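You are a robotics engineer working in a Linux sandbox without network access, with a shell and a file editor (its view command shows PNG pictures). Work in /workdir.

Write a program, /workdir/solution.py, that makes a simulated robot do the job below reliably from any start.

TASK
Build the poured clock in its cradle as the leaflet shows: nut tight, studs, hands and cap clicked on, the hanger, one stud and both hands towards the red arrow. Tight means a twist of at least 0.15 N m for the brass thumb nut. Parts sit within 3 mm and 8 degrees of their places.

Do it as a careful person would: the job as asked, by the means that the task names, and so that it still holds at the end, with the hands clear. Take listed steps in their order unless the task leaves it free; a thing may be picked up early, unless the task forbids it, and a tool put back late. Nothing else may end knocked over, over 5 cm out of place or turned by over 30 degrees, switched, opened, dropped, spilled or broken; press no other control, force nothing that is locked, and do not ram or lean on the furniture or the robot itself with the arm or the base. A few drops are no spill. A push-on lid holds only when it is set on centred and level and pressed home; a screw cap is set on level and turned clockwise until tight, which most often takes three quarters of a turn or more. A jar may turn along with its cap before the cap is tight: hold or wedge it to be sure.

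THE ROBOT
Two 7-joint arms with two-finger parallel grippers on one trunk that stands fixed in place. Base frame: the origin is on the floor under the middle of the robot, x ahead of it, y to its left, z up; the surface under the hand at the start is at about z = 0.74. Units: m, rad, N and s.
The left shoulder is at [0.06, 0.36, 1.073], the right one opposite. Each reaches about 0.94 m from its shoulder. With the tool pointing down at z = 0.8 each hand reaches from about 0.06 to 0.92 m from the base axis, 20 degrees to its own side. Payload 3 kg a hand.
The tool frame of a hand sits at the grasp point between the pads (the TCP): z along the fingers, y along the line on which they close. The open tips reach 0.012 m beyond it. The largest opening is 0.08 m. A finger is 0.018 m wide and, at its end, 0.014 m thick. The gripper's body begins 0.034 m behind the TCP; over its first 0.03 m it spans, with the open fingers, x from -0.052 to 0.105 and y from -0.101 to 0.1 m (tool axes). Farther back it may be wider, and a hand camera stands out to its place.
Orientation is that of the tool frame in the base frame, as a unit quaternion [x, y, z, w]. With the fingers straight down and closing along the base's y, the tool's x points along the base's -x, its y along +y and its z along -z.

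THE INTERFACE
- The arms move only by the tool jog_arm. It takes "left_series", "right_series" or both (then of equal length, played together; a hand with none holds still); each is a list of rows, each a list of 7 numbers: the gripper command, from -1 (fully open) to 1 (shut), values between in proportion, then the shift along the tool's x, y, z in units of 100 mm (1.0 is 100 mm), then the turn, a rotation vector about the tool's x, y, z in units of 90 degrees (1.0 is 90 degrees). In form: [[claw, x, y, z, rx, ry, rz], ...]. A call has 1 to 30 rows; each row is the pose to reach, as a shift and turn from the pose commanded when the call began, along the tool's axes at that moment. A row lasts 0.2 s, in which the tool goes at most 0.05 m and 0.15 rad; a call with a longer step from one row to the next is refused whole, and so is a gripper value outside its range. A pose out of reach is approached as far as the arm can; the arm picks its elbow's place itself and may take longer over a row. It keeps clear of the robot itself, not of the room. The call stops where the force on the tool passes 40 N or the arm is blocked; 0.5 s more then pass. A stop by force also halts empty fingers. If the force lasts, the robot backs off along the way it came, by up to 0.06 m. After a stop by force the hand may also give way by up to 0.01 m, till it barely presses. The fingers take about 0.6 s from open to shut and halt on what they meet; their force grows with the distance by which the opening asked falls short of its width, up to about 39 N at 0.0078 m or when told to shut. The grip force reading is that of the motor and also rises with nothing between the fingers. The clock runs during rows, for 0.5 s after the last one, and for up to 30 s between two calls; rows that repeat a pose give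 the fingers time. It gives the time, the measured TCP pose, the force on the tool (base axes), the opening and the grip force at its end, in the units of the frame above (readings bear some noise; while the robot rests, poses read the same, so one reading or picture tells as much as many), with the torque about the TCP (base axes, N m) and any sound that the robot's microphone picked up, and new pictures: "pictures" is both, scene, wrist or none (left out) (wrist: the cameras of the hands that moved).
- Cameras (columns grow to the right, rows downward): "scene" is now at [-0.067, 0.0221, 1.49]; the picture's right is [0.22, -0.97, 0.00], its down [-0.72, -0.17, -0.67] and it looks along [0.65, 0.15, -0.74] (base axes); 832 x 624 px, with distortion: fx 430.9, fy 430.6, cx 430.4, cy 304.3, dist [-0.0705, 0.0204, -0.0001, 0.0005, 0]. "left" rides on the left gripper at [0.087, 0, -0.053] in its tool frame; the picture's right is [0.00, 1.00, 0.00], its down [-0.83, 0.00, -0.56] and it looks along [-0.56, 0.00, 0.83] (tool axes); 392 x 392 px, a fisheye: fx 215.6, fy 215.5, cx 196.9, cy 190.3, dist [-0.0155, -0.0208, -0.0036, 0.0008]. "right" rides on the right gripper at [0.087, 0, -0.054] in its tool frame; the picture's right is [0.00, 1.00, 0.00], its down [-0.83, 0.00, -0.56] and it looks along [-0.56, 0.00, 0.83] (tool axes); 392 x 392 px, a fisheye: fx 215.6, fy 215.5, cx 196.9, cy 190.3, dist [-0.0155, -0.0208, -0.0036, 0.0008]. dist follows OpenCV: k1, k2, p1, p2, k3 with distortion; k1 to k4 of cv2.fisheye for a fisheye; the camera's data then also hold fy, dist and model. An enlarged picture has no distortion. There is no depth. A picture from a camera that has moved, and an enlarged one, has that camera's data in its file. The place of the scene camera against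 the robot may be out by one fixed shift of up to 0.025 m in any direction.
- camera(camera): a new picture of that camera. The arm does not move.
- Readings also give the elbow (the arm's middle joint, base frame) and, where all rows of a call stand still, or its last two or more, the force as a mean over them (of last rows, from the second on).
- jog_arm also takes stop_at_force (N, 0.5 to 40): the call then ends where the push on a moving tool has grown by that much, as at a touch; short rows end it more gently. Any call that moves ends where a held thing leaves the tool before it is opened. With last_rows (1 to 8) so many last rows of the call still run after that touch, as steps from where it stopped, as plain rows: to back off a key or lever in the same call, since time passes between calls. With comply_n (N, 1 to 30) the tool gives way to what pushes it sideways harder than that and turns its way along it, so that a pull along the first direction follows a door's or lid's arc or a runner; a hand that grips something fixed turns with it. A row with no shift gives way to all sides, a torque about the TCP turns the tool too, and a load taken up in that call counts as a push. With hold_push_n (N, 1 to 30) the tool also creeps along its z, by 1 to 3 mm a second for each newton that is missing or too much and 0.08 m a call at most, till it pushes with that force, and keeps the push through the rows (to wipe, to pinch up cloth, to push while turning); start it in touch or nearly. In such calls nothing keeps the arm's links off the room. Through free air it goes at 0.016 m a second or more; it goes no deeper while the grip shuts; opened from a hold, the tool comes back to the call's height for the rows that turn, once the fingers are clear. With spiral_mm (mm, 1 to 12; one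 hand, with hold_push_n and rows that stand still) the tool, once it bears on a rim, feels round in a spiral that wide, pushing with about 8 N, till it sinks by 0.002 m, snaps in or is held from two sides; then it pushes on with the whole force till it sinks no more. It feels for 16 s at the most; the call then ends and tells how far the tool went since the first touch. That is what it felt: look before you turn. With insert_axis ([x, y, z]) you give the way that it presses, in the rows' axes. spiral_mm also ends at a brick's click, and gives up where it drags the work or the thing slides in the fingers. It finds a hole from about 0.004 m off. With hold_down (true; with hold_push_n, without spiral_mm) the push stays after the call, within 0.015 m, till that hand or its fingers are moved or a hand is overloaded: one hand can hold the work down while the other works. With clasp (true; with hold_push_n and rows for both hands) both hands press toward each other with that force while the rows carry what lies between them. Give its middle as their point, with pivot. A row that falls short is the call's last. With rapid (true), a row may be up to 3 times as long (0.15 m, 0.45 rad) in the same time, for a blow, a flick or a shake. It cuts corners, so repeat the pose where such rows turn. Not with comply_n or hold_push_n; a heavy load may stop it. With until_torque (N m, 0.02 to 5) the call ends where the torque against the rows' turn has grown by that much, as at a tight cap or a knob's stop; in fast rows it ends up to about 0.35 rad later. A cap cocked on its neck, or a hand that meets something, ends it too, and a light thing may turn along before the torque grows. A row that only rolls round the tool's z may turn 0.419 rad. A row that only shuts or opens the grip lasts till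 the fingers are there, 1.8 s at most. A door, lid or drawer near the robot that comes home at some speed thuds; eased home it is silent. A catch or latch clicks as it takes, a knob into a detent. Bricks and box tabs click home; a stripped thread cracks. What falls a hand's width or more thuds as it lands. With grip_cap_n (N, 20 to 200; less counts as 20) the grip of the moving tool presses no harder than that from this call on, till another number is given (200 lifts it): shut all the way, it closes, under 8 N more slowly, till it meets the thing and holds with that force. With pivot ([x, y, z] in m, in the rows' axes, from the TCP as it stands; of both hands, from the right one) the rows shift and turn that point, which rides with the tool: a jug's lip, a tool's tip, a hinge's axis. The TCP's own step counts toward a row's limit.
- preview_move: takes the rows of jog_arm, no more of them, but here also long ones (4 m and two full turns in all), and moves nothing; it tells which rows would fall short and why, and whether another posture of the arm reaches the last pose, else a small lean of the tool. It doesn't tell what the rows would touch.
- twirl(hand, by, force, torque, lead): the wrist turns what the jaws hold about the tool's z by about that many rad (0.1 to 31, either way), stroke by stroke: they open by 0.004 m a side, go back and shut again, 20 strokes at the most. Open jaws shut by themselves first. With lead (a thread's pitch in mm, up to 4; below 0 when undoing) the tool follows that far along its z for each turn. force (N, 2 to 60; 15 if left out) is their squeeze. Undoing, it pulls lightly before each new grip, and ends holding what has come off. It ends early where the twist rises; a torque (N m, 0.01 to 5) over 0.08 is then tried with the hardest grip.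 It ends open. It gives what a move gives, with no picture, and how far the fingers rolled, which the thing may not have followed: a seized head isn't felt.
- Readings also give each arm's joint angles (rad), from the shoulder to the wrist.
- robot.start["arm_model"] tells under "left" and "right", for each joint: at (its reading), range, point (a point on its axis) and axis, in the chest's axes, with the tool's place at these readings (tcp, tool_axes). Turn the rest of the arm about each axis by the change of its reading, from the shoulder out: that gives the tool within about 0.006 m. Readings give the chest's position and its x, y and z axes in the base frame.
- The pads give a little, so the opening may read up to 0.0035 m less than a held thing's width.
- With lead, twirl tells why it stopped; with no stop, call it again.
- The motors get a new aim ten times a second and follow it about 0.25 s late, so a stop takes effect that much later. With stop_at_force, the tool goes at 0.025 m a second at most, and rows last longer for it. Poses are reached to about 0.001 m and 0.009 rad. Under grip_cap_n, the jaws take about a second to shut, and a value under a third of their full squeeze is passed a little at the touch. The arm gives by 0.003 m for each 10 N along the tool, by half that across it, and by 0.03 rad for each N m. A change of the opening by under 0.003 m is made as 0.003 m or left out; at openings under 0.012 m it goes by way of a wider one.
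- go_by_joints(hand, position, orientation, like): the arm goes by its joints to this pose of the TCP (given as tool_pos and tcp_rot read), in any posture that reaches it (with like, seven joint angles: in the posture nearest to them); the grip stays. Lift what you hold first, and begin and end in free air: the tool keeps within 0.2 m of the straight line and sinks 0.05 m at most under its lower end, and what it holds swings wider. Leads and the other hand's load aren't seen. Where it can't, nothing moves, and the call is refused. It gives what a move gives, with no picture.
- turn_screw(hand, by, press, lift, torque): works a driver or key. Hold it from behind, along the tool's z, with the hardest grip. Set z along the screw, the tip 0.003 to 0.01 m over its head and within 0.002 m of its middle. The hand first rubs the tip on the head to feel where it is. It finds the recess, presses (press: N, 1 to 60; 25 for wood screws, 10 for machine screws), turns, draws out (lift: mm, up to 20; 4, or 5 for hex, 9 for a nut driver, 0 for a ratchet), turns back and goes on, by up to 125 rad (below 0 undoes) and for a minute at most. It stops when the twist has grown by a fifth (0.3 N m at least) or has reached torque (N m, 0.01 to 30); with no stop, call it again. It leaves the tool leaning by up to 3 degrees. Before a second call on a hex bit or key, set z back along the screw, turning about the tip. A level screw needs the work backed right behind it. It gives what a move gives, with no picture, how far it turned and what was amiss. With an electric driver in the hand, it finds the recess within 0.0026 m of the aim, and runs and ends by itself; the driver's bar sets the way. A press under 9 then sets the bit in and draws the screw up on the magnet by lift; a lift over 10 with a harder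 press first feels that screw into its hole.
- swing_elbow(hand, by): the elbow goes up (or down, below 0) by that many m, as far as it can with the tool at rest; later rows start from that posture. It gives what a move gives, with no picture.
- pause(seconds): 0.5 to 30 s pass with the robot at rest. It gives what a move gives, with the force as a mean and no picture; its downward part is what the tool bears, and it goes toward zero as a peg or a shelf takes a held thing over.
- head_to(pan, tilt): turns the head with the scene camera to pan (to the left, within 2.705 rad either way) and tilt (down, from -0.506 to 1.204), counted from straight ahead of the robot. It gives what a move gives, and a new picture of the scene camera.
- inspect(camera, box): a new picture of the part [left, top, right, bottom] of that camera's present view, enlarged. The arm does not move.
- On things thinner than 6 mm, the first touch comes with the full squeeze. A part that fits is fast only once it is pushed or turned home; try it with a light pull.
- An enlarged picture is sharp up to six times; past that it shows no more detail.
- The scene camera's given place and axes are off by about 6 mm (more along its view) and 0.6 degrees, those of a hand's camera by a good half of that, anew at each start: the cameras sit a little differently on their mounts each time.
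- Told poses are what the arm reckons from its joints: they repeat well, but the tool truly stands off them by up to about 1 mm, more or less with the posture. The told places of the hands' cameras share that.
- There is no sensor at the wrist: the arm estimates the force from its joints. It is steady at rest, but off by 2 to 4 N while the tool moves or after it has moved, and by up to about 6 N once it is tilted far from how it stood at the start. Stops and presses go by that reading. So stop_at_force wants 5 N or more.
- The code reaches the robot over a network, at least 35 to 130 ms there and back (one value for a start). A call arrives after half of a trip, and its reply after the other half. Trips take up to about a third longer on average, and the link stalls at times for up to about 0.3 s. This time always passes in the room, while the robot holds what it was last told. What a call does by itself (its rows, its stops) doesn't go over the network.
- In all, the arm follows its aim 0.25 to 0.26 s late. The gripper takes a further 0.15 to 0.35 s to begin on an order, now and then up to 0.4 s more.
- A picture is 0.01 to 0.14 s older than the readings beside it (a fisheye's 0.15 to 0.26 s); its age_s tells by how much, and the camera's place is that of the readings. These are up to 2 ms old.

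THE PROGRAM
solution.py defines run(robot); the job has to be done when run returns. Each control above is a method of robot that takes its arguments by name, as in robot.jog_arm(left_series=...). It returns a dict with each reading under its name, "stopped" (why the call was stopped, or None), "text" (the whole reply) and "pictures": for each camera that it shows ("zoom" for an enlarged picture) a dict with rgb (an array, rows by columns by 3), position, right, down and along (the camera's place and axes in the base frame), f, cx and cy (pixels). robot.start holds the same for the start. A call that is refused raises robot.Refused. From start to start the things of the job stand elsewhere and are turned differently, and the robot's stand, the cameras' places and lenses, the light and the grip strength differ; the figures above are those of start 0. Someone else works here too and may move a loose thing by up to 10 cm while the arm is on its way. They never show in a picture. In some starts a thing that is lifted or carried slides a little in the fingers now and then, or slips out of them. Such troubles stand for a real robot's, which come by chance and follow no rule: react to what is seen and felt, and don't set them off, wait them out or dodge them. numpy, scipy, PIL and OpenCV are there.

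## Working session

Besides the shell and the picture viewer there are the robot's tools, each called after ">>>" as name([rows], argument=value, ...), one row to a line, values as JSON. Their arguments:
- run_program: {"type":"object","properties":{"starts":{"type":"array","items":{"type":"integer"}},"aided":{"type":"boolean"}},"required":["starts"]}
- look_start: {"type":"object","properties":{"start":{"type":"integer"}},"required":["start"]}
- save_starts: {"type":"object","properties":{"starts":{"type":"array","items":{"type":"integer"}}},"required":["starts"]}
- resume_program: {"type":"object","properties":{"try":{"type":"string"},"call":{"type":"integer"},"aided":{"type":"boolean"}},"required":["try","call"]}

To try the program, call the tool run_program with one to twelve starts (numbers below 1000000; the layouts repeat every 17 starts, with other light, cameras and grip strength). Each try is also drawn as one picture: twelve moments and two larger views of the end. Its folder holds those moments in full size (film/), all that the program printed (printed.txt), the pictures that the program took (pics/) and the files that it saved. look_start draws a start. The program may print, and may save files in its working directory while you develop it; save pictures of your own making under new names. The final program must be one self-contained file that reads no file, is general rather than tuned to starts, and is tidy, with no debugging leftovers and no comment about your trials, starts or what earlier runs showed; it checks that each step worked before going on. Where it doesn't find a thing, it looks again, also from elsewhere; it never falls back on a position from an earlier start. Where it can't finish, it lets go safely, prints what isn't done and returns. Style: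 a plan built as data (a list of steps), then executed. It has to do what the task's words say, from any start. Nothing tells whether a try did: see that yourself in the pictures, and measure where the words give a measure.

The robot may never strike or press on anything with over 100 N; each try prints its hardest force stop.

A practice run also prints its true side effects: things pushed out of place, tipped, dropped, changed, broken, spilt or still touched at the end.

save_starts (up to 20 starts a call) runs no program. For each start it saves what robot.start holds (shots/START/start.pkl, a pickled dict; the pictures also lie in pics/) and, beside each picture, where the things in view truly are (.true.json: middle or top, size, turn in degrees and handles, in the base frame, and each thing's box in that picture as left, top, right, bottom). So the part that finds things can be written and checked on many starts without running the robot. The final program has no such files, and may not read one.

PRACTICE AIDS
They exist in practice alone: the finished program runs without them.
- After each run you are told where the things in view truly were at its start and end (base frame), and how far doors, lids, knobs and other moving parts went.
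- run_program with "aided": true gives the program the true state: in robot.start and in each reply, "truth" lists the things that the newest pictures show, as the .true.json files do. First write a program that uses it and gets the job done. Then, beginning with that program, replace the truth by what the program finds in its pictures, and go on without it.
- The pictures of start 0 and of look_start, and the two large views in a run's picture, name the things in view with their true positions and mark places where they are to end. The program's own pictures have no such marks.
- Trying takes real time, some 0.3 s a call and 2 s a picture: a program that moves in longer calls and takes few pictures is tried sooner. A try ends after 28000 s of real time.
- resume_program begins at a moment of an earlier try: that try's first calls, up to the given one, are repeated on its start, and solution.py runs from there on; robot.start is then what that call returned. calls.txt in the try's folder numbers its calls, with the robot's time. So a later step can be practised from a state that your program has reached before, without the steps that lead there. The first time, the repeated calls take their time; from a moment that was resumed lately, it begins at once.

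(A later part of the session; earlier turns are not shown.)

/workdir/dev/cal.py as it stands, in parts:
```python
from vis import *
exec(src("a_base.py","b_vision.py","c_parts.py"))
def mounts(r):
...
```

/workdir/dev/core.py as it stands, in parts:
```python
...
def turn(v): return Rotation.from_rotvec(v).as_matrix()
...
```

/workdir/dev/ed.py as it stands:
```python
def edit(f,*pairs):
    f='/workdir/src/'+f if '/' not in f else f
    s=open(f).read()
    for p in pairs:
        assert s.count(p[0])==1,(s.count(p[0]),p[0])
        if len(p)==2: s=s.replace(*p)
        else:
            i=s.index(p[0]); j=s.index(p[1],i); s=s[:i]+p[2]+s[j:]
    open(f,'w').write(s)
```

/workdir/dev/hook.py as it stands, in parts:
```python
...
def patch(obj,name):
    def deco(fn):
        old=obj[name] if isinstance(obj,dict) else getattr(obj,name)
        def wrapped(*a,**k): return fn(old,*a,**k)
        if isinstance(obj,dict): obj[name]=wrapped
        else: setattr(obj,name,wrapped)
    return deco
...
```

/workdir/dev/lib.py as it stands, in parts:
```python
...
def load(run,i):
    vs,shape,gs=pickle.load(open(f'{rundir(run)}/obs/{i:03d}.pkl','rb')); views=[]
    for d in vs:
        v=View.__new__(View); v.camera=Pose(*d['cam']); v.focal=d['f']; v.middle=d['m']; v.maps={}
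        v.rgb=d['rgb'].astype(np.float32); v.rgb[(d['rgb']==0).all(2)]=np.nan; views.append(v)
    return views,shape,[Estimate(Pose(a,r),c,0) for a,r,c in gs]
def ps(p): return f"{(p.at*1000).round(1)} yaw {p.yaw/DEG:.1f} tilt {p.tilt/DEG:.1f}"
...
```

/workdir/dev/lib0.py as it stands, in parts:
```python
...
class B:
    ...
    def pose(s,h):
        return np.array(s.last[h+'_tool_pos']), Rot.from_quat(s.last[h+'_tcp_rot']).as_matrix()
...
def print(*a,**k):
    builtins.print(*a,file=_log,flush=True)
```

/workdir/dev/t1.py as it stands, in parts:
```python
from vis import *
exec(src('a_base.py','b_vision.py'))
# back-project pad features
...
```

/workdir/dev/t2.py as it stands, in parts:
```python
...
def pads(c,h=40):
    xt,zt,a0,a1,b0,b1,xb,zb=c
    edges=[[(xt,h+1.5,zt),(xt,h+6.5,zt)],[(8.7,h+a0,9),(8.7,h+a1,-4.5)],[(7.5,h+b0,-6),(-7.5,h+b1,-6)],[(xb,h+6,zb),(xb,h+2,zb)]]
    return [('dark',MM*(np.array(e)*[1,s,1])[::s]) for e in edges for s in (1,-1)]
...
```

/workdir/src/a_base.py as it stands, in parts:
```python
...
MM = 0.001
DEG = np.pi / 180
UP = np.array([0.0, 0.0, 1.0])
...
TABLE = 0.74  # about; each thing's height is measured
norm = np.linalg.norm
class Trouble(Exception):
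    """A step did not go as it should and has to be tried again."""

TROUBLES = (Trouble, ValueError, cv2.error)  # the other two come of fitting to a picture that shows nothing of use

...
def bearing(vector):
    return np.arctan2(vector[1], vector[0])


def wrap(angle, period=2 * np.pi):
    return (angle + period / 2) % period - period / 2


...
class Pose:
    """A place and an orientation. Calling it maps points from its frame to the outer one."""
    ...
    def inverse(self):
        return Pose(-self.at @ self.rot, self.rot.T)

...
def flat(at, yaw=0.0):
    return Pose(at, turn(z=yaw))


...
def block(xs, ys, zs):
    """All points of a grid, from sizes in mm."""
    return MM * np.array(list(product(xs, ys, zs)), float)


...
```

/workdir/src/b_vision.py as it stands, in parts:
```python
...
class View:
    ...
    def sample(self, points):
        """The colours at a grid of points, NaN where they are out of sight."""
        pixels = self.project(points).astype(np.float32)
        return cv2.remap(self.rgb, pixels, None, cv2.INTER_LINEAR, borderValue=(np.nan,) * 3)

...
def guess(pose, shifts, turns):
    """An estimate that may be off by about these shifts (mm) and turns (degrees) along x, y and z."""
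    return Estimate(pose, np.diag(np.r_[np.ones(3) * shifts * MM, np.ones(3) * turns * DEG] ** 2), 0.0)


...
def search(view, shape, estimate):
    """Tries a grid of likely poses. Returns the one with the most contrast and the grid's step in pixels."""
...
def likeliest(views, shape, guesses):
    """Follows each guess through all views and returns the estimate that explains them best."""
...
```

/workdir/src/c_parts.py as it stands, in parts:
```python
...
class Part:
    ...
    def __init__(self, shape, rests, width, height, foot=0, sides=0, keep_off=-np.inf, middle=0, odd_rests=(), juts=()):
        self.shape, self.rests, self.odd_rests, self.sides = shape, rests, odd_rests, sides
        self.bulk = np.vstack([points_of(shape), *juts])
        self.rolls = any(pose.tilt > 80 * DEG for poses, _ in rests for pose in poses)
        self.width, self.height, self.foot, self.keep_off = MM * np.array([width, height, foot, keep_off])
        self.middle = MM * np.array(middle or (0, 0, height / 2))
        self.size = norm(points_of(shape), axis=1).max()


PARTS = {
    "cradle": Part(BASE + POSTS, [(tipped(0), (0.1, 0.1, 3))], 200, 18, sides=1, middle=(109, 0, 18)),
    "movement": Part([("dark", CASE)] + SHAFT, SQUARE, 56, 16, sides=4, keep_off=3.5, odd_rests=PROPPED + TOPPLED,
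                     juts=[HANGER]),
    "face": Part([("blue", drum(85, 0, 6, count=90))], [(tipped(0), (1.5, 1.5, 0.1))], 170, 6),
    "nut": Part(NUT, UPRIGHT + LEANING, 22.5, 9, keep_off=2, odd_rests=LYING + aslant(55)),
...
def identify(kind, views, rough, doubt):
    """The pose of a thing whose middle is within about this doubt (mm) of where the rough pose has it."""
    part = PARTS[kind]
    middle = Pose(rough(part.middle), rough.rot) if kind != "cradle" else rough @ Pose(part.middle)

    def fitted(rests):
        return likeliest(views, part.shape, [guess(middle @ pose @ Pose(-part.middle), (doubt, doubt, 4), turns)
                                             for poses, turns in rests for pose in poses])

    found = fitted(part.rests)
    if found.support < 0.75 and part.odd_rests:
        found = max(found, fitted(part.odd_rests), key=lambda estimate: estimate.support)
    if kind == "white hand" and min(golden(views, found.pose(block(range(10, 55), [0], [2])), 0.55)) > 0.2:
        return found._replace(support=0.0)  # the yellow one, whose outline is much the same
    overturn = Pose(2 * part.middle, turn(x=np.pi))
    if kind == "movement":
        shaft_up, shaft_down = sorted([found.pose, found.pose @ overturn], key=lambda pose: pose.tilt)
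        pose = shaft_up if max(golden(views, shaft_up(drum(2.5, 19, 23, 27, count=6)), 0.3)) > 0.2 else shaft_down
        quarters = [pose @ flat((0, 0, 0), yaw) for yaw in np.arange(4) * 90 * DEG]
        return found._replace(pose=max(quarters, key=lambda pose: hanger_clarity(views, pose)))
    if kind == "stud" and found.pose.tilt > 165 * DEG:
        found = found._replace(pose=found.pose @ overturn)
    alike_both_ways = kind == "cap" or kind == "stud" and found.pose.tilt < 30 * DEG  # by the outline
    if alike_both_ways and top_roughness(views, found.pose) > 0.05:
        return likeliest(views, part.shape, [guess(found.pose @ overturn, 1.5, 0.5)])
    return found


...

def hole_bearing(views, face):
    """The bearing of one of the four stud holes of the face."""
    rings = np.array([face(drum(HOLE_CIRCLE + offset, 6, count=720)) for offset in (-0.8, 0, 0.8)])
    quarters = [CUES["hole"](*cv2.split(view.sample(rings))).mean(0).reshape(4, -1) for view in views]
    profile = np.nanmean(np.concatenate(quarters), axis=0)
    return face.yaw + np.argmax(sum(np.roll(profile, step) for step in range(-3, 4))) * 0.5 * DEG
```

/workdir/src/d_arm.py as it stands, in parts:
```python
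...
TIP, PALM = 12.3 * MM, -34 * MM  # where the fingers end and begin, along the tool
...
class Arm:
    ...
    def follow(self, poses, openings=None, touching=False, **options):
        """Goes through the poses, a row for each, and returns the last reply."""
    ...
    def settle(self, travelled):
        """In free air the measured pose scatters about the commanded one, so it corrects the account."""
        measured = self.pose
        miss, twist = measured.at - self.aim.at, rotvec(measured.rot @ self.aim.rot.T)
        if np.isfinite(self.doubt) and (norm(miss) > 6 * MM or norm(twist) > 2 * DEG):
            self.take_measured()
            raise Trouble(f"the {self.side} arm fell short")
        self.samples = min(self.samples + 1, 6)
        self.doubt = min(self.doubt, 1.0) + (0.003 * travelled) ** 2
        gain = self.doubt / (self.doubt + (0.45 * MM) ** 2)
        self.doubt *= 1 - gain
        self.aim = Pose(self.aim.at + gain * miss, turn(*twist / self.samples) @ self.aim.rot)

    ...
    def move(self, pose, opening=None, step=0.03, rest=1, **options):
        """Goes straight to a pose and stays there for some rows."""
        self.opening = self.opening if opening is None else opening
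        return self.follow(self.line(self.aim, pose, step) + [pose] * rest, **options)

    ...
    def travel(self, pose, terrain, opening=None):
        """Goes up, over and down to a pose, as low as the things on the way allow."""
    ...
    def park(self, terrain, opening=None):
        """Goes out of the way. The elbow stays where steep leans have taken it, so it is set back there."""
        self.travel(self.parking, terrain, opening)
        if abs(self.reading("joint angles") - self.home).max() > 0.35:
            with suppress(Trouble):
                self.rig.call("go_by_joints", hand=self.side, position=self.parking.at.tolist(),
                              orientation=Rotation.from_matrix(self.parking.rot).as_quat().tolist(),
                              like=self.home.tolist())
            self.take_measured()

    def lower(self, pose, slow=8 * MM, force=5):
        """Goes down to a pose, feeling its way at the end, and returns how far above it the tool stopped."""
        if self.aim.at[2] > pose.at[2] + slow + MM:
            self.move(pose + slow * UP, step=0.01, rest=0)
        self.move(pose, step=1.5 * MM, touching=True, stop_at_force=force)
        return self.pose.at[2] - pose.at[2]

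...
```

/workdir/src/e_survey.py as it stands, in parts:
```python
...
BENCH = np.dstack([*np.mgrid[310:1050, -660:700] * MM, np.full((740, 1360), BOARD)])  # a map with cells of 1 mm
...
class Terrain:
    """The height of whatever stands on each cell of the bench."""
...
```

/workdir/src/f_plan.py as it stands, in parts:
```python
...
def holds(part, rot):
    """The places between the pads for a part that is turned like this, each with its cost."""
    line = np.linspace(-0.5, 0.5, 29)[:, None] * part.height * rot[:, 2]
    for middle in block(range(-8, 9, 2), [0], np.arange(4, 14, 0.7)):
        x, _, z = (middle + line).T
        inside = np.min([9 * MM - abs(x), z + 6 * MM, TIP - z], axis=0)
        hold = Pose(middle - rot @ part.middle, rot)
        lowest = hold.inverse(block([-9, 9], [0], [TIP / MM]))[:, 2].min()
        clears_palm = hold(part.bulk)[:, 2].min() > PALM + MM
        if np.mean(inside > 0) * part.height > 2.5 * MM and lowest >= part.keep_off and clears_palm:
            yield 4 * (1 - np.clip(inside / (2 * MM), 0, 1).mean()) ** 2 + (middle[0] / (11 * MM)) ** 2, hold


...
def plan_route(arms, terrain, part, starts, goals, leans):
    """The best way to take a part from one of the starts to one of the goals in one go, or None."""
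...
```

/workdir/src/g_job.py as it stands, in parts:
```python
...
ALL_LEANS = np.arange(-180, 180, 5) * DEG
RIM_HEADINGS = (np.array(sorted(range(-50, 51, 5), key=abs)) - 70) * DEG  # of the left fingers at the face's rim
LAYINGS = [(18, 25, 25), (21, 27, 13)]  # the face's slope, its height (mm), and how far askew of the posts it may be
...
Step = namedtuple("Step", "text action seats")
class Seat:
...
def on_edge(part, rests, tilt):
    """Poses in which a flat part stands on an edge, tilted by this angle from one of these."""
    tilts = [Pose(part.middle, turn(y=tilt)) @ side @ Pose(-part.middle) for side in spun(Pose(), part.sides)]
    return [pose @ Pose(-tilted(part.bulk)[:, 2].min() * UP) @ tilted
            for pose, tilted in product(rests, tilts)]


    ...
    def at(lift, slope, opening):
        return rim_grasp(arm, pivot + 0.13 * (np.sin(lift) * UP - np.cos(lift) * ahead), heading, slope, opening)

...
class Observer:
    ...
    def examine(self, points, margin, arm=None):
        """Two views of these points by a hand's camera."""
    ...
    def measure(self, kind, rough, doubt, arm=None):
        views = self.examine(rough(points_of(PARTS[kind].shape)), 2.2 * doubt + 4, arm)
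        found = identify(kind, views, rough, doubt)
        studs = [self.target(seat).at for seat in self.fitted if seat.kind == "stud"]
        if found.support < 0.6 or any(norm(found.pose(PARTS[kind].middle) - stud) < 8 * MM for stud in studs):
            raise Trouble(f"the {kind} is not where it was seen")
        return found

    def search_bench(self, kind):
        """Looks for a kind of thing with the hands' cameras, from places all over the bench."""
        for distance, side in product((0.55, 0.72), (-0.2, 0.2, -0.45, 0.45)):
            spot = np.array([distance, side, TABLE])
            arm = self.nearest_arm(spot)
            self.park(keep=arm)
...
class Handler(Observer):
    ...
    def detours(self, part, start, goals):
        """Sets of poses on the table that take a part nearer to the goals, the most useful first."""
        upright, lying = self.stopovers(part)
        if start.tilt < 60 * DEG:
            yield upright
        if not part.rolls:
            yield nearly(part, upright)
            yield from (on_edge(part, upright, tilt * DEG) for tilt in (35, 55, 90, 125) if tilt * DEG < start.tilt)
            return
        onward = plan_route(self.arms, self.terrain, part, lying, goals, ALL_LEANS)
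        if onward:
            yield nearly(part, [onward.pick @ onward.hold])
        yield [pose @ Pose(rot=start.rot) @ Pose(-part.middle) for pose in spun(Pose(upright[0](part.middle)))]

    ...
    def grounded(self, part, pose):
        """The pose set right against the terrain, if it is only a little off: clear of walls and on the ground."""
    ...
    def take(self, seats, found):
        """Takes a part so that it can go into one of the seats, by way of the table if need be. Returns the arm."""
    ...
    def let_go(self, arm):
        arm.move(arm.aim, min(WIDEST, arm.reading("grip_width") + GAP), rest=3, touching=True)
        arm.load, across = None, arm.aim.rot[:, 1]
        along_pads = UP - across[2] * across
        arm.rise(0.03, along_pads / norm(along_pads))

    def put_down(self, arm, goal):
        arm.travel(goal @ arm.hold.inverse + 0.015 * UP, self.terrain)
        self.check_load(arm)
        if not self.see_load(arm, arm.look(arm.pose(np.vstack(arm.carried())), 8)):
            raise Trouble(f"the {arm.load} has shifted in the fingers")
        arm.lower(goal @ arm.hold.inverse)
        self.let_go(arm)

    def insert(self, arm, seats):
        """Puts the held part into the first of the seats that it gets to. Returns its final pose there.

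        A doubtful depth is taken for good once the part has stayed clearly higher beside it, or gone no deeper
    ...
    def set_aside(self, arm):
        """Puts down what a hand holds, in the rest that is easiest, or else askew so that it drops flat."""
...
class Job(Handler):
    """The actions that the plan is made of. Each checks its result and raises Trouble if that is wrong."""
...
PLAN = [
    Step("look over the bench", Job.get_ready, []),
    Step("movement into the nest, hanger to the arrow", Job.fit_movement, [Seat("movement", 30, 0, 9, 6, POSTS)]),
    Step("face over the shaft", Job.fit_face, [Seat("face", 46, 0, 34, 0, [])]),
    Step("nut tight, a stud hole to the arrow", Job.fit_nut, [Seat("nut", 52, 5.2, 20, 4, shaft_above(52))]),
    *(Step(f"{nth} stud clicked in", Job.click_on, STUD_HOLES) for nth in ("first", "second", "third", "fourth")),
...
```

View /tmp/m.png

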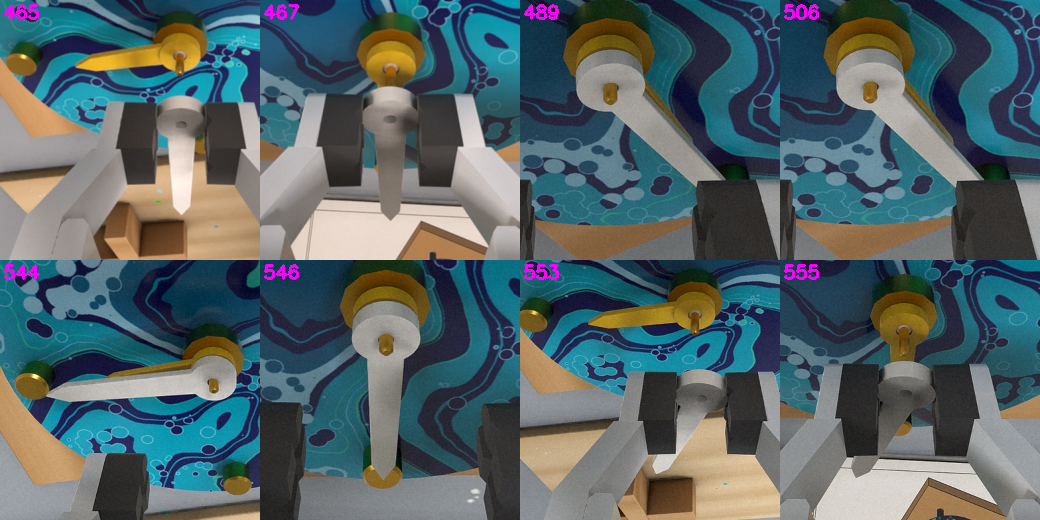

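```bash
cd /workdir/dev; python3 - <<'E'
from ed import edit
edit('c_parts.py',
('''    if kind == "stud" and found.pose.tilt > 165 * DEG:
''','''    if kind == "stud" and found.pose.tilt > 165 * DEG or part.sides == 2 and shows_underside(views, found.pose):
'''),
('''def hole_bearing(''','''def shows_underside(views, pose):
    """Tells whether a clock hand is seen to be flush. On its top the hub stands up, with shade on the tip's side."""
    strip, dips = pose(block(np.arange(16, 60) / 4, np.linspace(-1.5, 1.5, 5), [3.5])).reshape(-1, 5, 3), []
    for view in views:
        eye, shades = pose.inverse(view.camera.at), view.sample(strip).mean((1, 2))
        if eye[0] > -0.15 * eye[2] and eye[2] > 0.5 * norm(eye) and shades.min() < 250:
            banks = np.minimum(np.maximum.accumulate(shades), np.maximum.accumulate(shades[::-1])[::-1])
            dips.append((1 - shades / banks).max())
    return max(dips, default=1) < 0.025


def hole_bearing('''))
edit('f_plan.py',
('''        lowest = hold.inverse(block([-9, 9], [0], [TIP / MM]))[:, 2].min()
        clears_palm = hold(part.bulk)[:, 2].min() > PALM + MM
        if np.mean(inside > 0) * part.height > 2.5 * MM and lowest >= part.keep_off and clears_palm:
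''','''        keeps_off = rot[2, 2] > 0 or hold.inverse(block([-9, 9], [0], [TIP / MM]))[:, 2].min() >= part.keep_off
        clears_palm = hold(part.bulk)[:, 2].min() > PALM + MM
        if np.mean(inside > 0) * part.height > 2.5 * MM and keeps_off and clears_palm:
'''))
edit('g_job.py',
('''            yield from (on_edge(part, upright, tilt * DEG) for tilt in (35, 55, 90, 125) if tilt * DEG < start.tilt)
''','''            yield from (on_edge(part, upright, tilt) for tilt in EDGE_TILTS if tilt < start.tilt)
'''),
('''RIM_HEADINGS = ''','''EDGE_TILTS = np.array([35, 55, 80, 90, 125]) * DEG  # at which an overturned part may be let go, to fall back upright
RIM_HEADINGS = '''))
E
cat > t59.py <<'E'
from lib import *
import re
R=pickle.load(open('/tmp/hands.pkl','rb'))
up=[];dn=[]
for r in R:
    m=re.search(r[2].split()[0]+r'\[[^\]]*\]y-?\d+t(\d+)',r[7]); t=int(m[1]) if m else 0
    d=[]
    for p,eye in zip(r[6],r[8]):
        shades=p[16:60].mean(1)
        if eye[0] > -0.15 * eye[2] and eye[2] > 0.5 * norm(eye) and shades.min() < 250:
            banks = np.minimum(np.maximum.accumulate(shades), np.maximum.accumulate(shades[::-1])[::-1]); d.append(float((1 - shades / banks).max()))
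    (dn if t>150 else up).append(round(max(d,default=1),3))
print(sorted(up)[:12],sum(x==1 for x in up),len(up)); print(sorted(dn))
# plan for an upside-down hand
class R_: start=pickle.load(open(sorted(glob.glob('/workdir/shots/*/start.pkl'))[0],'rb'))
j=Job(R_); j.terrain=Terrain(np.full(BENCH.shape[:2],TABLE))
import time
def ts(p): return f"{(p.at*1000).round(0)} hd {wrap(bearing(p.rot[:,1])-np.pi/2)/DEG:.0f} ln {np.arcsin(p.rot[2,0])/DEG:.0f} rl {np.arcsin(p.rot[2,1])/DEG:.0f}"
for k in('white hand','yellow hand'):
  part=PARTS[k]
  for at,yaw in(((.46,0),0),((.46,0),90),((.46,0),180),((.7,-.2),0),((.7,-.2),150),((.7,-.2),-100)):
    start=flat([*at,TABLE+.0043],yaw*DEG)@Pose(rot=turn(x=np.pi))@Pose(rot=turn(y=-2*DEG)); start=j.grounded(part,start); t=time.time()
    for goals in j.detours(part,start,[]):
        r=plan_route(j.arms,j.terrain,part,[start],goals,ALL_LEANS)
        if r: print(k,at,yaw,r.arm.side,f"c{r.cost:.1f}",(r.hold(part.middle)*1000).round(1),ts(r.pick),'->',ts(r.place),f"tilt {(r.place@r.hold).tilt/DEG:.0f} {time.time()-t:.0f}s"); break
    else: print(k,at,yaw,'none')
E
python3 t59.py
```

```text
[0.045, 0.049, 0.051, 0.079, 0.089, 0.095, 0.108, 0.109, 0.112, 0.112, 0.113, 0.117] 10 396
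[0.001, 0.003, 0.003, 0.004, 0.004, 0.005, 0.005, 0.005, 0.007, 0.007, 0.007, 0.008, 0.011]
white hand (0.46, 0) 0 left c7.0 [-8.  0. 11.] [456.   0. 756.] hd -180 ln 53 rl 0 -> [448.   7. 804.] hd -30 ln -45 rl 0 tilt 80 7s
white hand (0.46, 0) 90 left c6.4 [-8.  0. 11.] [460.  -4. 756.] hd -90 ln 53 rl 0 -> [448.   7. 804.] hd -30 ln -45 rl 0 tilt 80 7s
white hand (0.46, 0) 180 left c6.4 [-8.  0. 11.] [464.  -0. 756.] hd 0 ln 53 rl 0 -> [448.   7. 804.] hd -30 ln -45 rl 0 tilt 80 8s
white hand (0.7, -0.2) 0 right c6.9 [ 8.  0. 11.] [ 701. -200.  757.] hd 0 ln -33 rl -0 -> [463.  13. 799.] hd 75 ln 65 rl -0 tilt 80 5s
white hand (0.7, -0.2) 150 right c7.5 [ 8.  0. 11.] [ 699. -200.  757.] hd 150 ln -33 rl -0 -> [463.  13. 799.] hd 75 ln 65 rl -0 tilt 80 4s
white hand (0.7, -0.2) -100 right c6.7 [-8.  0. 11.] [ 701. -196.  756.] hd 80 ln 53 rl 0 -> [453. -12. 804.] hd 60 ln -45 rl 0 tilt 80 4s
yellow hand (0.46, 0) 0 left c7.1 [-8.  0. 11.] [456.   0. 756.] hd -180 ln 53 rl 0 -> [448.   7. 786.] hd -30 ln -45 rl 0 tilt 80 10s
yellow hand (0.46, 0) 90 left c6.6 [-8.  0. 11.] [460.  -4. 756.] hd -90 ln 53 rl 0 -> [448.   7. 786.] hd -30 ln -45 rl 0 tilt 80 5s
yellow hand (0.46, 0) 180 left c6.6 [-8.  0. 11.] [464.  -0. 756.] hd 0 ln 53 rl 0 -> [448.   7. 786.] hd -30 ln -45 rl 0 tilt 80 8s
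yellow hand (0.7, -0.2) 0 right c7.1 [ 8.  0. 11.] [ 701. -200.  756.] hd 0 ln -33 rl -0 -> [463.  13. 781.] hd 75 ln 65 rl -0 tilt 80 7s
yellow hand (0.7, -0.2) 150 right c7.7 [ 8.  0. 11.] [ 699. -200.  756.] hd 150 ln -33 rl -0 -> [463.  13. 781.] hd 75 ln 65 rl -0 tilt 80 6s
yellow hand (0.7, -0.2) -100 right c6.9 [-8.  0. 11.] [ 701. -196.  756.] hd 80 ln 53 rl 0 -> [453. -12. 786.] hd 60 ln -45 rl 0 tilt 80 4s
```

```bash
cd /workdir; cat > dev/x_flip.py <<'E'
@patch(globals(),'shows_underside')
def _(old,views,pose):
    r=old(views,pose); log('   underside',r,'forced' if D.get('force') else '')
    return bool(D.pop('force',0)) or r
@patch(_Job,'carry_out')
def _(old,self,step):
    i=[s is step for s in PLAN].index(True)
    if i==0: return old(self,step)
    if i not in (8,9): return True
    D['force']=1
    def action(job,seat):
        arm=job.take([seat],None); print('righted',seat.kind); job.set_aside(arm)
    s=Step(step.text,action,step.seats); PLAN[i]=s
    return old(self,s) or True
E
EXTRA=dev/x_flip.py dev/mk
```

```text
(no output)
```

>>> run_program(starts=[424,425,426,427,428,429], aided=true)

```text
start 424: the program ran to its end; ended at 456 s after 187 calls; force stops 0; side effects: none; picture: runs/082_start424/film.png
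truly, at the start (base frame, m): clock cradle middle [0.639, 0.116, 0.763], turned 103.0 degrees; black clock movement middle [0.529, 0.363, 0.773], turned 109.0 degrees; poured clock face middle [0.698, 0.428, 0.782], turned -94.0 degrees; brass thumb nut middle [0.546, -0.061, 0.753], turned -43.0 degrees; brass hour stud middle [0.647, -0.171, 0.756], turned -105.0 degrees; brass hour stud middle [0.682, -0.248, 0.756], turned -118.0 degrees; brass hour stud middle [0.694, -0.038, 0.756], turned 65.0 degrees; brass hour stud middle [0.723, -0.246, 0.756], turned 151.0 degrees; short yellow hand middle [0.623, -0.08, 0.759], turned -87.0 degrees; long white hand middle [0.635, -0.139, 0.759], turned -87.0 degrees; clock hand board middle [0.664, -0.143, 0.749], turned -87.0 degrees; clock face board middle [0.648, 0.431, 0.759], turned -94.0 degrees
truly, at the end (base frame, m): clock cradle middle [0.639, 0.116, 0.763], turned 103.0 degrees; black clock movement middle [0.529, 0.363, 0.773], turned 109.0 degrees; poured clock face middle [0.698, 0.428, 0.782], turned -94.0 degrees; brass thumb nut middle [0.546, -0.061, 0.753], turned -43.0 degrees; brass hour stud middle [0.647, -0.171, 0.756], turned -105.0 degrees; brass hour stud middle [0.682, -0.248, 0.756], turned -118.0 degrees; brass hour stud middle [0.694, -0.038, 0.756], turned 65.0 degrees; short yellow hand middle [0.387, -0.013, 0.742], turned 135.0 degrees; long white hand middle [0.377, 0.134, 0.742], turned 61.0 degrees; clock face board middle [0.648, 0.431, 0.759], turned -94.0 degrees
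righted yellow hand
righted white hand
The clock is built.

start 425: the program ran to its end; ended at 655 s after 253 calls; force stops 0; side effects: none; picture: runs/082_start425/film.png
truly, at the start (base frame, m): clock cradle middle [0.697, 0.156, 0.763], turned 82.0 degrees; black clock movement middle [0.519, 0.473, 0.773], turned 141.0 degrees; poured clock face middle [0.715, 0.483, 0.782], turned -91.0 degrees; brass thumb nut middle [0.518, -0.181, 0.749], turned -162.0 degrees; brass hour stud middle [0.682, -0.274, 0.747], turned 53.0 degrees; brass hour stud middle [0.643, -0.219, 0.756], turned 173.0 degrees; brass hour stud middle [0.749, -0.214, 0.756], turned 124.0 degrees; brass hour stud middle [0.65, -0.114, 0.756], turned -118.0 degrees; short yellow hand middle [0.64, -0.085, 0.759], turned -90.0 degrees; long white hand middle [0.649, -0.145, 0.759], turned -90.0 degrees; red centre cap middle [0.696, -0.203, 0.753], turned -131.0 degrees; clock hand board middle [0.678, -0.15, 0.749], turned -90.0 degrees; clock face board middle [0.665, 0.485, 0.759], turned -91.0 degrees
truly, at the end (base frame, m): clock cradle middle [0.697, 0.156, 0.763], turned 82.0 degrees; black clock movement middle [0.519, 0.473, 0.773], turned 141.0 degrees; poured clock face middle [0.715, 0.483, 0.782], turned -91.0 degrees; brass thumb nut middle [0.518, -0.181, 0.749], turned -162.0 degrees; brass hour stud middle [0.682, -0.274, 0.747], turned 53.0 degrees; brass hour stud middle [0.643, -0.219, 0.756], turned 173.0 degrees; brass hour stud middle [0.749, -0.214, 0.756], turned 124.0 degrees; brass hour stud middle [0.65, -0.114, 0.756], turned -118.0 degrees; short yellow hand middle [0.407, 0.012, 0.742], turned 45.0 degrees; long white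 hand middle [0.386, -0.096, 0.742], turned 30.0 degrees; red centre cap middle [0.696, -0.203, 0.753], turned -131.0 degrees; clock face board middle [0.665, 0.485, 0.759], turned -91.0 degrees
yellow hand clicked on, to the arrow: the yellow hand is not where it was seen
righted yellow hand
righted white hand
The clock is built.

start 426: the program ran to its end; ended at 394 s after 158 calls; force stops 0; side effects: none; picture: runs/082_start426/film.png
truly, at the start (base frame, m): clock cradle middle [0.645, 0.154, 0.763], turned -64.0 degrees; black clock movement middle [0.381, 0.334, 0.764], turned 19.0 degrees; poured clock face middle [0.728, 0.45, 0.782], turned -90.0 degrees; brass thumb nut middle [0.571, -0.244, 0.753], turned 12.0 degrees; brass hour stud middle [0.72, -0.219, 0.756], turned -16.0 degrees; brass hour stud middle [0.697, -0.051, 0.756], turned 0.0 degrees; brass hour stud middle [0.617, -0.249, 0.756], turned 145.0 degrees; brass hour stud middle [0.74, -0.298, 0.746], turned 28.0 degrees; short yellow hand middle [0.634, -0.081, 0.759], turned -92.0 degrees; long white hand middle [0.641, -0.142, 0.759], turned -92.0 degrees; red centre cap middle [0.842, -0.233, 0.744], turned 88.0 degrees; clock hand board middle [0.669, -0.148, 0.749], turned -92.0 degrees
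truly, at the end (base frame, m): clock cradle middle [0.645, 0.154, 0.763], turned -64.0 degrees; black clock movement middle [0.381, 0.334, 0.764], turned 19.0 degrees; poured clock face middle [0.728, 0.45, 0.782], turned -90.0 degrees; brass thumb nut middle [0.571, -0.244, 0.753], turned 12.0 degrees; brass hour stud middle [0.72, -0.219, 0.756], turned -16.0 degrees; brass hour stud middle [0.697, -0.051, 0.756], turned 0.0 degrees; brass hour stud middle [0.617, -0.249, 0.756], turned 145.0 degrees; brass hour stud middle [0.74, -0.298, 0.746], turned 28.0 degrees; short yellow hand middle [0.433, 0.032, 0.742], turned -45.0 degrees; long white hand middle [0.423, -0.124, 0.742], turned -151.0 degrees; red centre cap middle [0.842, -0.233, 0.744], turned 88.0 degrees; clock face board middle [0.678, 0.45, 0.759], turned -90.0 degrees
righted yellow hand
righted white hand
The clock is built.

start 427: the program ran to its end; ended at 301 s after 128 calls; force stops 0; side effects: none; picture: runs/082_start427/film.png
truly, at the start (base frame, m): clock cradle middle [0.724, 0.07, 0.763], turned -105.0 degrees; black clock movement middle [0.605, 0.279, 0.773], turned 65.0 degrees; poured clock face middle [0.76, 0.345, 0.782], turned -85.0 degrees; brass thumb nut middle [0.632, -0.375, 0.75], turned -14.0 degrees; brass hour stud middle [0.741, -0.201, 0.756], turned 4.0 degrees; brass hour stud middle [0.803, -0.28, 0.756], turned -124.0 degrees; brass hour stud middle [0.815, -0.148, 0.756], turned -149.0 degrees; brass hour stud middle [0.874, -0.356, 0.747], turned -89.0 degrees; short yellow hand middle [0.675, -0.188, 0.759], turned -86.0 degrees; long white hand middle [0.689, -0.248, 0.759], turned -86.0 degrees; red centre cap middle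 [0.806, -0.34, 0.753], turned -164.0 degrees; clock hand board middle [0.718, -0.25, 0.749], turned -86.0 degrees; clock face board middle [0.71, 0.341, 0.759], turned -85.0 degrees
truly, at the end (base frame, m): clock cradle middle [0.724, 0.07, 0.763], turned -105.0 degrees; black clock movement middle [0.605, 0.279, 0.773], turned 65.0 degrees; poured clock face middle [0.76, 0.345, 0.782], turned -85.0 degrees; brass thumb nut middle [0.632, -0.375, 0.75], turned -14.0 degrees; brass hour stud middle [0.741, -0.201, 0.756], turned 4.0 degrees; brass hour stud middle [0.803, -0.28, 0.756], turned -124.0 degrees; brass hour stud middle [0.815, -0.148, 0.756], turned -149.0 degrees; brass hour stud middle [0.874, -0.356, 0.747], turned -89.0 degrees; short yellow hand middle [0.473, -0.013, 0.742], turned -136.0 degrees; long white hand middle [0.483, 0.107, 0.742], turned -120.0 degrees; red centre cap middle [0.806, -0.34, 0.753], turned -164.0 degrees
righted yellow hand
righted white hand
The clock is built.

start 428: the program ran to its end; ended at 380 s after 154 calls; force stops 0; side effects: none; picture: runs/082_start428/film.png
truly, at the start (base frame, m): clock cradle middle [0.678, 0.0, 0.763], turned -90.0 degrees; black clock movement middle [0.503, 0.188, 0.769], turned 115.0 degrees; poured clock face middle [0.728, 0.3, 0.782], turned -90.0 degrees; brass thumb nut middle [0.567, -0.256, 0.753], turned 158.0 degrees; brass hour stud middle [0.761, -0.282, 0.756], turned -11.0 degrees; brass hour stud middle [0.815, -0.265, 0.756], turned -17.0 degrees; brass hour stud middle [0.695, -0.299, 0.756], turned 93.0 degrees; brass hour stud middle [0.683, -0.199, 0.756], turned -173.0 degrees; short yellow hand middle [0.633, -0.233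, 0.759], turned -98.0 degrees; long white hand middle [0.634, -0.294, 0.759], turned -98.0 degrees; red centre cap middle [0.734, -0.32, 0.753], turned -162.0 degrees; clock face board middle [0.678, 0.3, 0.759], turned -90.0 degrees; clock hand board middle [0.662, -0.303, 0.749], turned -98.0 degrees
truly, at the end (base frame, m): clock cradle middle [0.678, 0.0, 0.763], turned -90.0 degrees; black clock movement middle [0.503, 0.188, 0.769], turned 115.0 degrees; poured clock face middle [0.728, 0.3, 0.782], turned -90.0 degrees; brass thumb nut middle [0.567, -0.256, 0.753], turned 158.0 degrees; brass hour stud middle [0.761, -0.282, 0.756], turned -11.0 degrees; brass hour stud middle [0.815, -0.265, 0.756], turned -17.0 degrees; brass hour stud middle [0.695, -0.299, 0.756], turned 93.0 degrees; brass hour stud middle [0.683, -0.199, 0.756], turned -173.0 degrees; short yellow hand middle [0.463, 0.012, 0.742], turned -46.0 degrees; long white hand middle [0.445, -0.106, 0.742], turned -61.0 degrees; red centre cap middle [0.734, -0.32, 0.753], turned -162.0 degrees
righted yellow hand
yellow hand clicked on, to the arrow: the yellow hand has slipped out of the fingers
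righted yellow hand
righted white hand
The clock is built.

start 429: the program ran to its end; ended at 654 s after 258 calls; force stops 0; side effects: none; picture: runs/082_start429/film.png
truly, at the start (base frame, m): clock cradle middle [0.694, 0.036, 0.763], turned 104.0 degrees; black clock movement middle [0.513, 0.298, 0.773], turned 48.0 degrees; poured clock face middle [0.676, 0.331, 0.782], turned -97.0 degrees; brass thumb nut middle [0.397, -0.166, 0.744], turned -25.0 degrees; brass hour stud middle [0.739, -0.278, 0.756], turned 111.0 degrees; brass hour stud middle [0.671, -0.357, 0.756], turned -138.0 degrees; brass hour stud middle [0.711, -0.239, 0.756], turned 102.0 degrees; short yellow hand middle [0.64, -0.185, 0.759], turned -90.0 degrees; long white hand middle [0.649, -0.245, 0.759], turned -90.0 degrees; red centre cap middle [0.686, -0.169, 0.753], turned -86.0 degrees; clock hand board middle [0.678, -0.25, 0.749], turned -90.0 degrees; clock face board middle [0.627, 0.337, 0.759], turned -97.0 degrees
truly, at the end (base frame, m): clock cradle middle [0.601, 0.035, 0.763], turned 103.0 degrees; black clock movement middle [0.513, 0.298, 0.773], turned 48.0 degrees; poured clock face middle [0.676, 0.331, 0.782], turned -97.0 degrees; brass thumb nut middle [0.397, -0.166, 0.744], turned -25.0 degrees; brass hour stud middle [0.739, -0.278, 0.756], turned 111.0 degrees; brass hour stud middle [0.671, -0.357, 0.756], turned -138.0 degrees; brass hour stud middle [0.824, -0.305, 0.756], turned 127.0 degrees; brass hour stud middle [0.711, -0.239, 0.756], turned 101.0 degrees; short yellow hand middle [0.407, -0.007, 0.742], turned -134.0 degrees; long white hand middle [0.423, 0.04, 0.742], turned 32.0 degrees; red centre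 cap middle [0.686, -0.169, 0.753], turned -86.0 degrees; clock face board middle [0.627, 0.337, 0.759], turned -97.0 degrees
righted yellow hand
white hand clicked on, to the arrow: the white hand does not come within reach of its place
white hand clicked on, to the arrow: the left arm fell short
white hand clicked on, to the arrow: the left arm fell short
white hand clicked on, to the arrow: the left arm fell short
white hand clicked on, to the arrow: the left arm fell short
white hand clicked on, to the arrow: the left arm fell short
white hand clicked on, to the arrow: the left arm fell short
white hand clicked on, to the arrow: the left arm fell short
white hand clicked on, to the arrow: the left arm fell short
white hand clicked on, to the arrow: the left arm fell short
The clock is built.
```

```bash
cd /workdir; for s in 424 425 426 427 428 429; do echo "== $s"; grep -B1 "underside\|>>>" runs/082_start$s/log.txt | grep -v "^--" | grep "underside\|>>>\|identify" | sed -E 's/.*(obs[0-9]+) .*(s[01]\.[0-9]+) .*\|\| .*((white|yellow)\[[^]]*\]y-?[0-9]+t[0-9]+).*/\1 \2 \3/' | tr '\n' ' ' | sed 's/ *underside / /g; s/obs/\n  /g' | cut -c1-150; done; grep -n "fell short" -B6 runs/082_start429/log.txt | head -40 | cut -c1-220
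```

```text
== 424

  4 s0.93 yellow[623, -80, 759]y3t0 False forced 
  10 s0.92 yellow[411, 21, 742]y-135t0 False  >>> righted yellow hand 
  14 s0.95 white[635, -139, 759]y3t0 False forced 
  19 s0.91 yellow[387, -13, 742]y-135t0 True  
  24 s0.93 yellow[387, -13, 742]y-135t0 True  
  29 s0.91 yellow[387, -13, 742]y-135t0 False  >>> righted white hand >>> The clock is built. 
== 425

  4 s0.93 yellow[640, -85, 759]y0t0 False forced 
  10 s0.92 yellow[447, -18, 742]y-44t178 True  
  18 s0.47 yellow[468, -25, 742]y111t178 True  >>> yellow hand clicked on, to the arrow: the yellow hand is not where it was seen 
  20 s0.93 yellow[468, -25, 742]y111t178 True  
  25 s0.92 yellow[438, -22, 742]y-28t178 True  
  32 s0.88 yellow[424, 27, 746]y153t90 False  
  36 s0.92 yellow[416, -85, 742]y-132t0 False  >>> righted yellow hand 
  40 s0.94 white[649, -145, 759]y0t0 False forced 
  45 s0.93 white[438, -113, 742]y173t0 False  >>> righted white hand >>> The clock is built. 
== 426

  4 s0.94 white[641, -142, 759]y-2t0 False forced 
  10 s0.93 white[641, -142, 759]y-2t0 False  >>> righted yellow hand 
  14 s0.95 white[641, -142, 759]y-2t0 False forced 
  19 s0.86 yellow[433, 32, 742]y45t0 True  
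  24 s0.92 yellow[433, 32, 742]y45t0 False  >>> righted white hand >>> The clock is built. 
== 427

  4 s0.94 white[689, -248, 759]y4t0 False forced 
  11 s0.93 yellow[487, 4, 742]y174t0 False  >>> righted yellow hand 
  15 s0.94 white[689, -248, 759]y4t0 False forced 
  20 s0.90 yellow[473, -13, 742]y-46t0 False  >>> righted white hand >>> The clock is built. 
== 428

  4 s0.93 yellow[633, -233, 759]y-8t0 False forced 
  10 s0.92 yellow[471, -22, 742]y124t0 False  >>> righted yellow hand >>> yellow hand clicked on, to the arrow: the yellow hand has slipped out of the
  14 s0.90 yellow[466, 10, 742]y38t0 False  >>> righted yellow hand 
  18 s0.94 white[634, -294, 759]y-8t0 False forced 
  23 s0.89 white[423, -154, 742]y83t0 False  >>> righted white hand >>> The clock is built. 
== 429

  4 s0.93 white[649, -245, 759]y0t0 False forced 
  12 s0.91 yellow[447, -30, 742]y-105t178 False  >>> righted yellow hand 
  16 s0.95 white[649, -245, 759]y0t0 False forced 
  22 s0.91 yellow[407, -7, 742]y-44t178 True  
  27 s0.91 yellow[407, -7, 742]y-44t178 True  
  32 s0.90 yellow[407, -7, 742]y-44t178 True  >>> white hand clicked on, to the arrow: the white hand does not come within reach of its place 
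  37 s0.89 yellow[407, -7, 742]y-44t178 True  >>> white hand clicked on, to the arrow: the left arm fell short >>> white hand clicked on, to the arrow
253-222 609s let_go<put_down l [392.6  92.  805.6] hd -60 ln -45 rl 0 F[-0. -0.  1.] w24.7  
254-223 611s rise<let_go l [392.4  92.1 835.2] hd -60 ln -45 rl 0 F[-0. -2. -1.] w24.7  
255-224 615s travel<park l [427.2 323.3 922.9] hd -23 ln -22 rl -2 F[ 1. -1.  1.] w24.7   J[-2.6  0.   2.4  2.5 -2.5 -0.4  2. ] e1.39
256-   !! left hand out of reach, approached as far as the arm can: row 17 (row 17: joint 7 at its end (1 is at the shoulder); short by 0.005 m and 0.017 rad)
257-225 616s travel<park l [426.4 327.8 924.5] hd -22 ln -22 rl -2 F[ 0. -2.  1.] w24.7   J[-2.6  0.   2.4  2.5 -2.6 -0.4  2.1] e1.39
258-   !! left hand out of reach, approached as far as the arm can: row 1 (row 1: joint 7 at its end (1 is at the shoulder); short by 0.009 m and 0.035 rad)
259:>>> white hand clicked on, to the arrow: the left arm fell short
260-226 618s let_go<recover l [426.5 327.9 924.4] hd -22 ln -22 rl -2 F[ 0. -2.  1.] w34.7  
261-227 618s rise<let_go l [426.8 328.1 927.7] hd -22 ln -22 rl -2 F[ 1. -0. -1.] w34.7  
262-   !! left hand out of reach, approached as far as the arm can: row 1 (row 1: joint 1, 7 at its end (1 is at the shoulder); short by 0.004 m and 0.0 rad)
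263-228 619s travel<park l [425.7 329.6 928. ] hd -22 ln -22 rl -2 F[ 0. -1.  0.] w34.7   J[-2.6  0.   2.5  2.5 -2.6 -0.4  2.1] e1.39
264-   !! left hand out of reach, approached as far as the arm can: row 2 (row 2: joint 1, 7 at its end (1 is at the shoulder); short by 0.013 m and 0.035 rad)
265:>>> white hand clicked on, to the arrow: the left arm fell short
266-229 621s let_go<recover l [425.7 329.6 928.1] hd -22 ln -22 rl -2 F[ 0. -1.  0.] w44.5  
267-230 622s rise<let_go l [426.  331.2 934.9] hd -22 ln -23 rl -2 F[-2. -1. -1.] w44.5  
268-   !! left hand out of reach, approached as far as the arm can: row 2 (row 2: joint 1, 7 at its end (1 is at the shoulder); short by 0.008 m and 0.0 rad)
269-231 623s travel<park l [425.  338.8 935.9] hd -21 ln -22 rl -3 F[ 1. -1. -0.] w44.5   J[-2.8  0.1  2.6  2.5 -2.6 -0.4  2.1] e1.39
270-   !! left hand out of reach, approached as far as the arm can: row 2 (row 2: joint 1, 7 at its end (1 is at the shoulder); short by 0.007 m and 0.035 rad)
271:>>> white hand clicked on, to the arrow: the left arm fell short
272-232 625s let_go<recover l [425.  338.6 936. ] hd -21 ln -22 rl -3 F[ 1. -1. -0.] w54.6  
273-233 626s rise<let_go l [425.4 339.9 941.5] hd -22 ln -22 rl -3 F[-1. -0. -0.] w54.6  
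274-   !! left hand out of reach, approached as far as the arm can: row 2 (row 2: joint 1, 7 at its end (1 is at the shoulder); short by 0.009 m and 0.017 rad)
275-234 627s travel<park l [423.8 347.8 941.9] hd -20 ln -23 rl -4 F[-1. -1. -0.] w54.6   J[-2.9  0.1  2.6  2.5 -2.6 -0.4  2. ] e1.39
276-   !! left hand out of reach, approached as far as the arm can: row 2 (row 2: joint 1, 7 at its end (1 is at the shoulder); short by 0.008 m and 0.035 rad)
277:>>> white hand clicked on, to the arrow: the left arm fell short
278-235 628s let_go<recover l [424.  347.6 942. ] hd -20 ln -22 rl -4 F[-0. -1. -1.] w64.6  
279-236 629s rise<let_go l [424.5 349.3 947.7] hd -20 ln -23 rl -4 F[-1.  0. -1.] w64.6  
280-   !! left hand out of reach, approached as far as the arm can: row 2 (row 2: joint 1, 7 at its end (1 is at the shoulder); short by 0.009 m and 0.017 rad)
281-237 630s travel<park l [423.7 356.9 947.9] hd -20 ln -22 rl -4 F[ 1. -0.  0.] w64.6   J[-2.9  0.1  2.6  2.5 -2.6 -0.5  2.1] e1.39
282-   !! left hand out of reach, approached as far as the arm can: row 2 (row 2: joint 1, 7 at its end (1 is at the shoulder); short by 0.007 m and 0.035 rad)
283:>>> white hand clicked on, to the arrow: the left arm fell short
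284-238 632s let_go<recover l [423.7 356.8 947.8] hd -20 ln -22 rl -4 F[ 1. -1.  0.] w74.6  
285-239 633s rise<let_go l [424.6 358.4 953.4] hd -20 ln -22 rl -5 F[-0. -0.  0.] w74.6  
286-   !! left hand out of reach, approached as far as the arm can: row 2 (row 2: joint 1, 7 at its end (1 is at the shoulder); short by 0.009 m and 0.017 rad)
287-240 634s travel<park l [423.4 361.9 953.2] hd -20 ln -22 rl -5 F[1. 0. 1.] w74.6   J[-2.9  0.1  2.6  2.5 -2.6 -0.5  2.1] e1.39
288-   !! left hand out of reach, approached as far as the arm can: row 2 (row 2: joint 1, 7 at its end (1 is at the shoulder); short by 0.011 m and 0.052 rad)
289:>>> white hand clicked on, to the arrow: the left arm fell short
290-241 635s let_go<recover l [423.4 361.9 953.2] hd -20 ln -22 rl -5 F[1. 0. 1.] w79.6  
291-242 636s rise<let_go l [424.1 363.1 959.4] hd -20 ln -23 rl -5 F[-1. -1. -1.] w79.6  
292-   !! left hand out of reach, approached as far as the arm can: row 2 (row 2: joint 1, 7 at its end (1 is at the shoulder); short by 0.009 m and 0.017 rad)
```

```bash
cd /workdir/dev; python3 - <<'E'
from ed import edit
edit('g_job.py',
('''            yield from (on_edge(part, upright, tilt) for tilt in EDGE_TILTS if tilt < start.tilt)
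''','''            yield from (on_edge(part, upright, tilt * DEG) for tilt in (35, 55, 90, 125) if tilt * DEG < start.tilt)
'''),
('''EDGE_TILTS = np.array([35, 55, 80, 90, 125]) * DEG  # at which an overturned part may be let go, to fall back upright
''',''),
('''    def put_down(self, arm, goal):
''','''    def put_down(self, arm, goal):
        """Sets the held part on the table. A clock hand on its tip is folded over, turning between the pads."""
        part = PARTS[arm.load]
'''),
('''        arm.lower(goal @ arm.hold.inverse)
        self.let_go(arm)
''','''        arm.lower(goal @ arm.hold.inverse)
        if part.sides == 2 and goal.rot[2, 0] < -0.9:
            swings = [[1, 0, 0] - 0.97 * turn(y=-angle * DEG)[:, 0] for angle in range(0, 46, 3)]
            arm.follow([arm.aim + part.size * goal.rot @ swing for swing in swings], touching=True)
        self.let_go(arm)
'''))
edit('a_base.py',
('''TROUBLES = ''','''class FellShort(Trouble):
    """An arm did not get to a pose."""


TROUBLES = '''))
edit('d_arm.py',
('raise Trouble(f"the {self.side} arm fell short")','raise FellShort(f"the {self.side} arm fell short")'),
('''        """Goes out of the way. The elbow stays where steep leans have taken it, so it is set back there."""
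        self.travel(self.parking, terrain, opening)
''','''        """Goes out of the way. The joints stay as steep leans have wound them, so they are set back."""
        try:
            self.travel(self.parking, terrain, opening)
        except FellShort:
            self.move(self.aim + (self.parking.at[2] - self.aim.at[2]) * UP, touching=True)
'''))
E
python3 - <<'E'
from lib import *
print([1,0,0]-0.97*turn(y=-45*DEG)[:,0])
vs,sh,gs=load('082_start429',12); e=likeliest(vs,sh,gs); print(ps(e.pose))
strip=e.pose(block(np.arange(16, 60) / 4, np.linspace(-1.5, 1.5, 5), [3.5])).reshape(-1, 5, 3)
for v in vs:
    eye=e.pose.inverse(v.camera.at); print(eye[0]/eye[2],v.sample(strip).mean((1,2)).round()[::3])
E
```

```text
[ 0.31  0.   -0.69]
[442.7 -47.  740.9] yaw 74.4 tilt 0.9
-0.182963269372169 [205. 205. 205. 205. 205. 205. 205. 205. 205. 205. 204. 204. 205. 205. 205.]
-0.3652655342173932 [142. 141. 139. 138. 138. 138. 137. 136. 135. 134. 133. 133. 133. 134. 134.]
```

```bash
cd /workdir/dev; python3 - <<'E'
from ed import edit
edit('c_parts.py',
('''    if kind == "stud" and found.pose.tilt > 165 * DEG or part.sides == 2 and shows_underside(views, found.pose):
        found = found._replace(pose=found.pose @ overturn)
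''','''    if kind == "stud" and found.pose.tilt > 165 * DEG:
        found = found._replace(pose=found.pose @ part.overturn)
'''),
('''    overturn = Pose(2 * part.middle, turn(x=np.pi))
''',''),
('found.pose @ overturn], key','found.pose @ part.overturn], key'),
('guess(found.pose @ overturn, 1.5','guess(found.pose @ part.overturn, 1.5'),
('''        self.size = norm(''','''        self.overturn = Pose(2 * self.middle, turn(x=np.pi))
        self.size = norm('''),
('def shows_underside(','def hole_bearing(','''def hub_shadows(views, pose):
    """The depth of the shade at the foot of a clock hand's hub, in the views that can show it. Its underside has none."""
    strip, depths = pose(block(np.arange(16, 60) / 4, np.linspace(-1.5, 1.5, 5), [3.5])).reshape(-1, 5, 3), []
    for view in views:
        eye, shades = pose.inverse(view.camera.at), view.sample(strip).mean((1, 2))
        if eye[0] > -0.15 * eye[2] and eye[2] > 0.5 * norm(eye) and shades.min() < 250:
            banks = np.minimum(np.maximum.accumulate(shades), np.maximum.accumulate(shades[::-1])[::-1])
            depths.append((1 - shades / banks).max())
    return depths


'''.replace("The depth of the shade at the foot of a clock hand's hub, in the views that can show it. Its underside has none.","How deep the shade is at the foot of a clock hand's hub, in the views that can tell. The underside is flush.")))
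edit('g_job.py',
('''            raise Trouble(f"the {kind} is not where it was seen")
        return found
''','''            raise Trouble(f"the {kind} is not where it was seen")
        if kind.endswith("hand"):
            if not hub_shadows(views, found.pose):  # they are to be seen from the side of the tip
                views = self.examine(found.pose(block([0, 120], [0], [0])), 10, arm)
            if max(hub_shadows(views, found.pose), default=1) < 0.025:
                return found._replace(pose=found.pose @ PARTS[kind].overturn)
        return found
'''))
E
cat > x_flip.py <<'E'
@patch(globals(),'hub_shadows')
def _(old,views,pose):
    r=old(views,pose); T=[t for t in D['last'].get('truth',[]) if D['hand'] in t['name']]
    log('   underside',D['hand'],np.round(r,3).tolist(),'forced' if D.get('force') else '',[(np.round(np.array(t['centre'])*1000).astype(int).tolist(),t['tilt']) for t in T])
    if D.get('force'): D['force']-=1; return [0]
    return r
@patch(_Job,'carry_out')
def _(old,self,step):
    i=[s is step for s in PLAN].index(True)
    if i==0: return old(self,step)
    if i not in (8,9): return True
    D['force']=2; D['hand']=step.seats[0].kind
    def action(job,seat):
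        arm=job.take([seat],None); print('righted',seat.kind); job.set_aside(arm)
    s=Step(step.text,action,step.seats); PLAN[i]=s
    return old(self,s) or True
E
cd ..; awk 'length>120' src/*.py; EXTRA=dev/x_flip.py dev/mk
```

```text
(no output)
```

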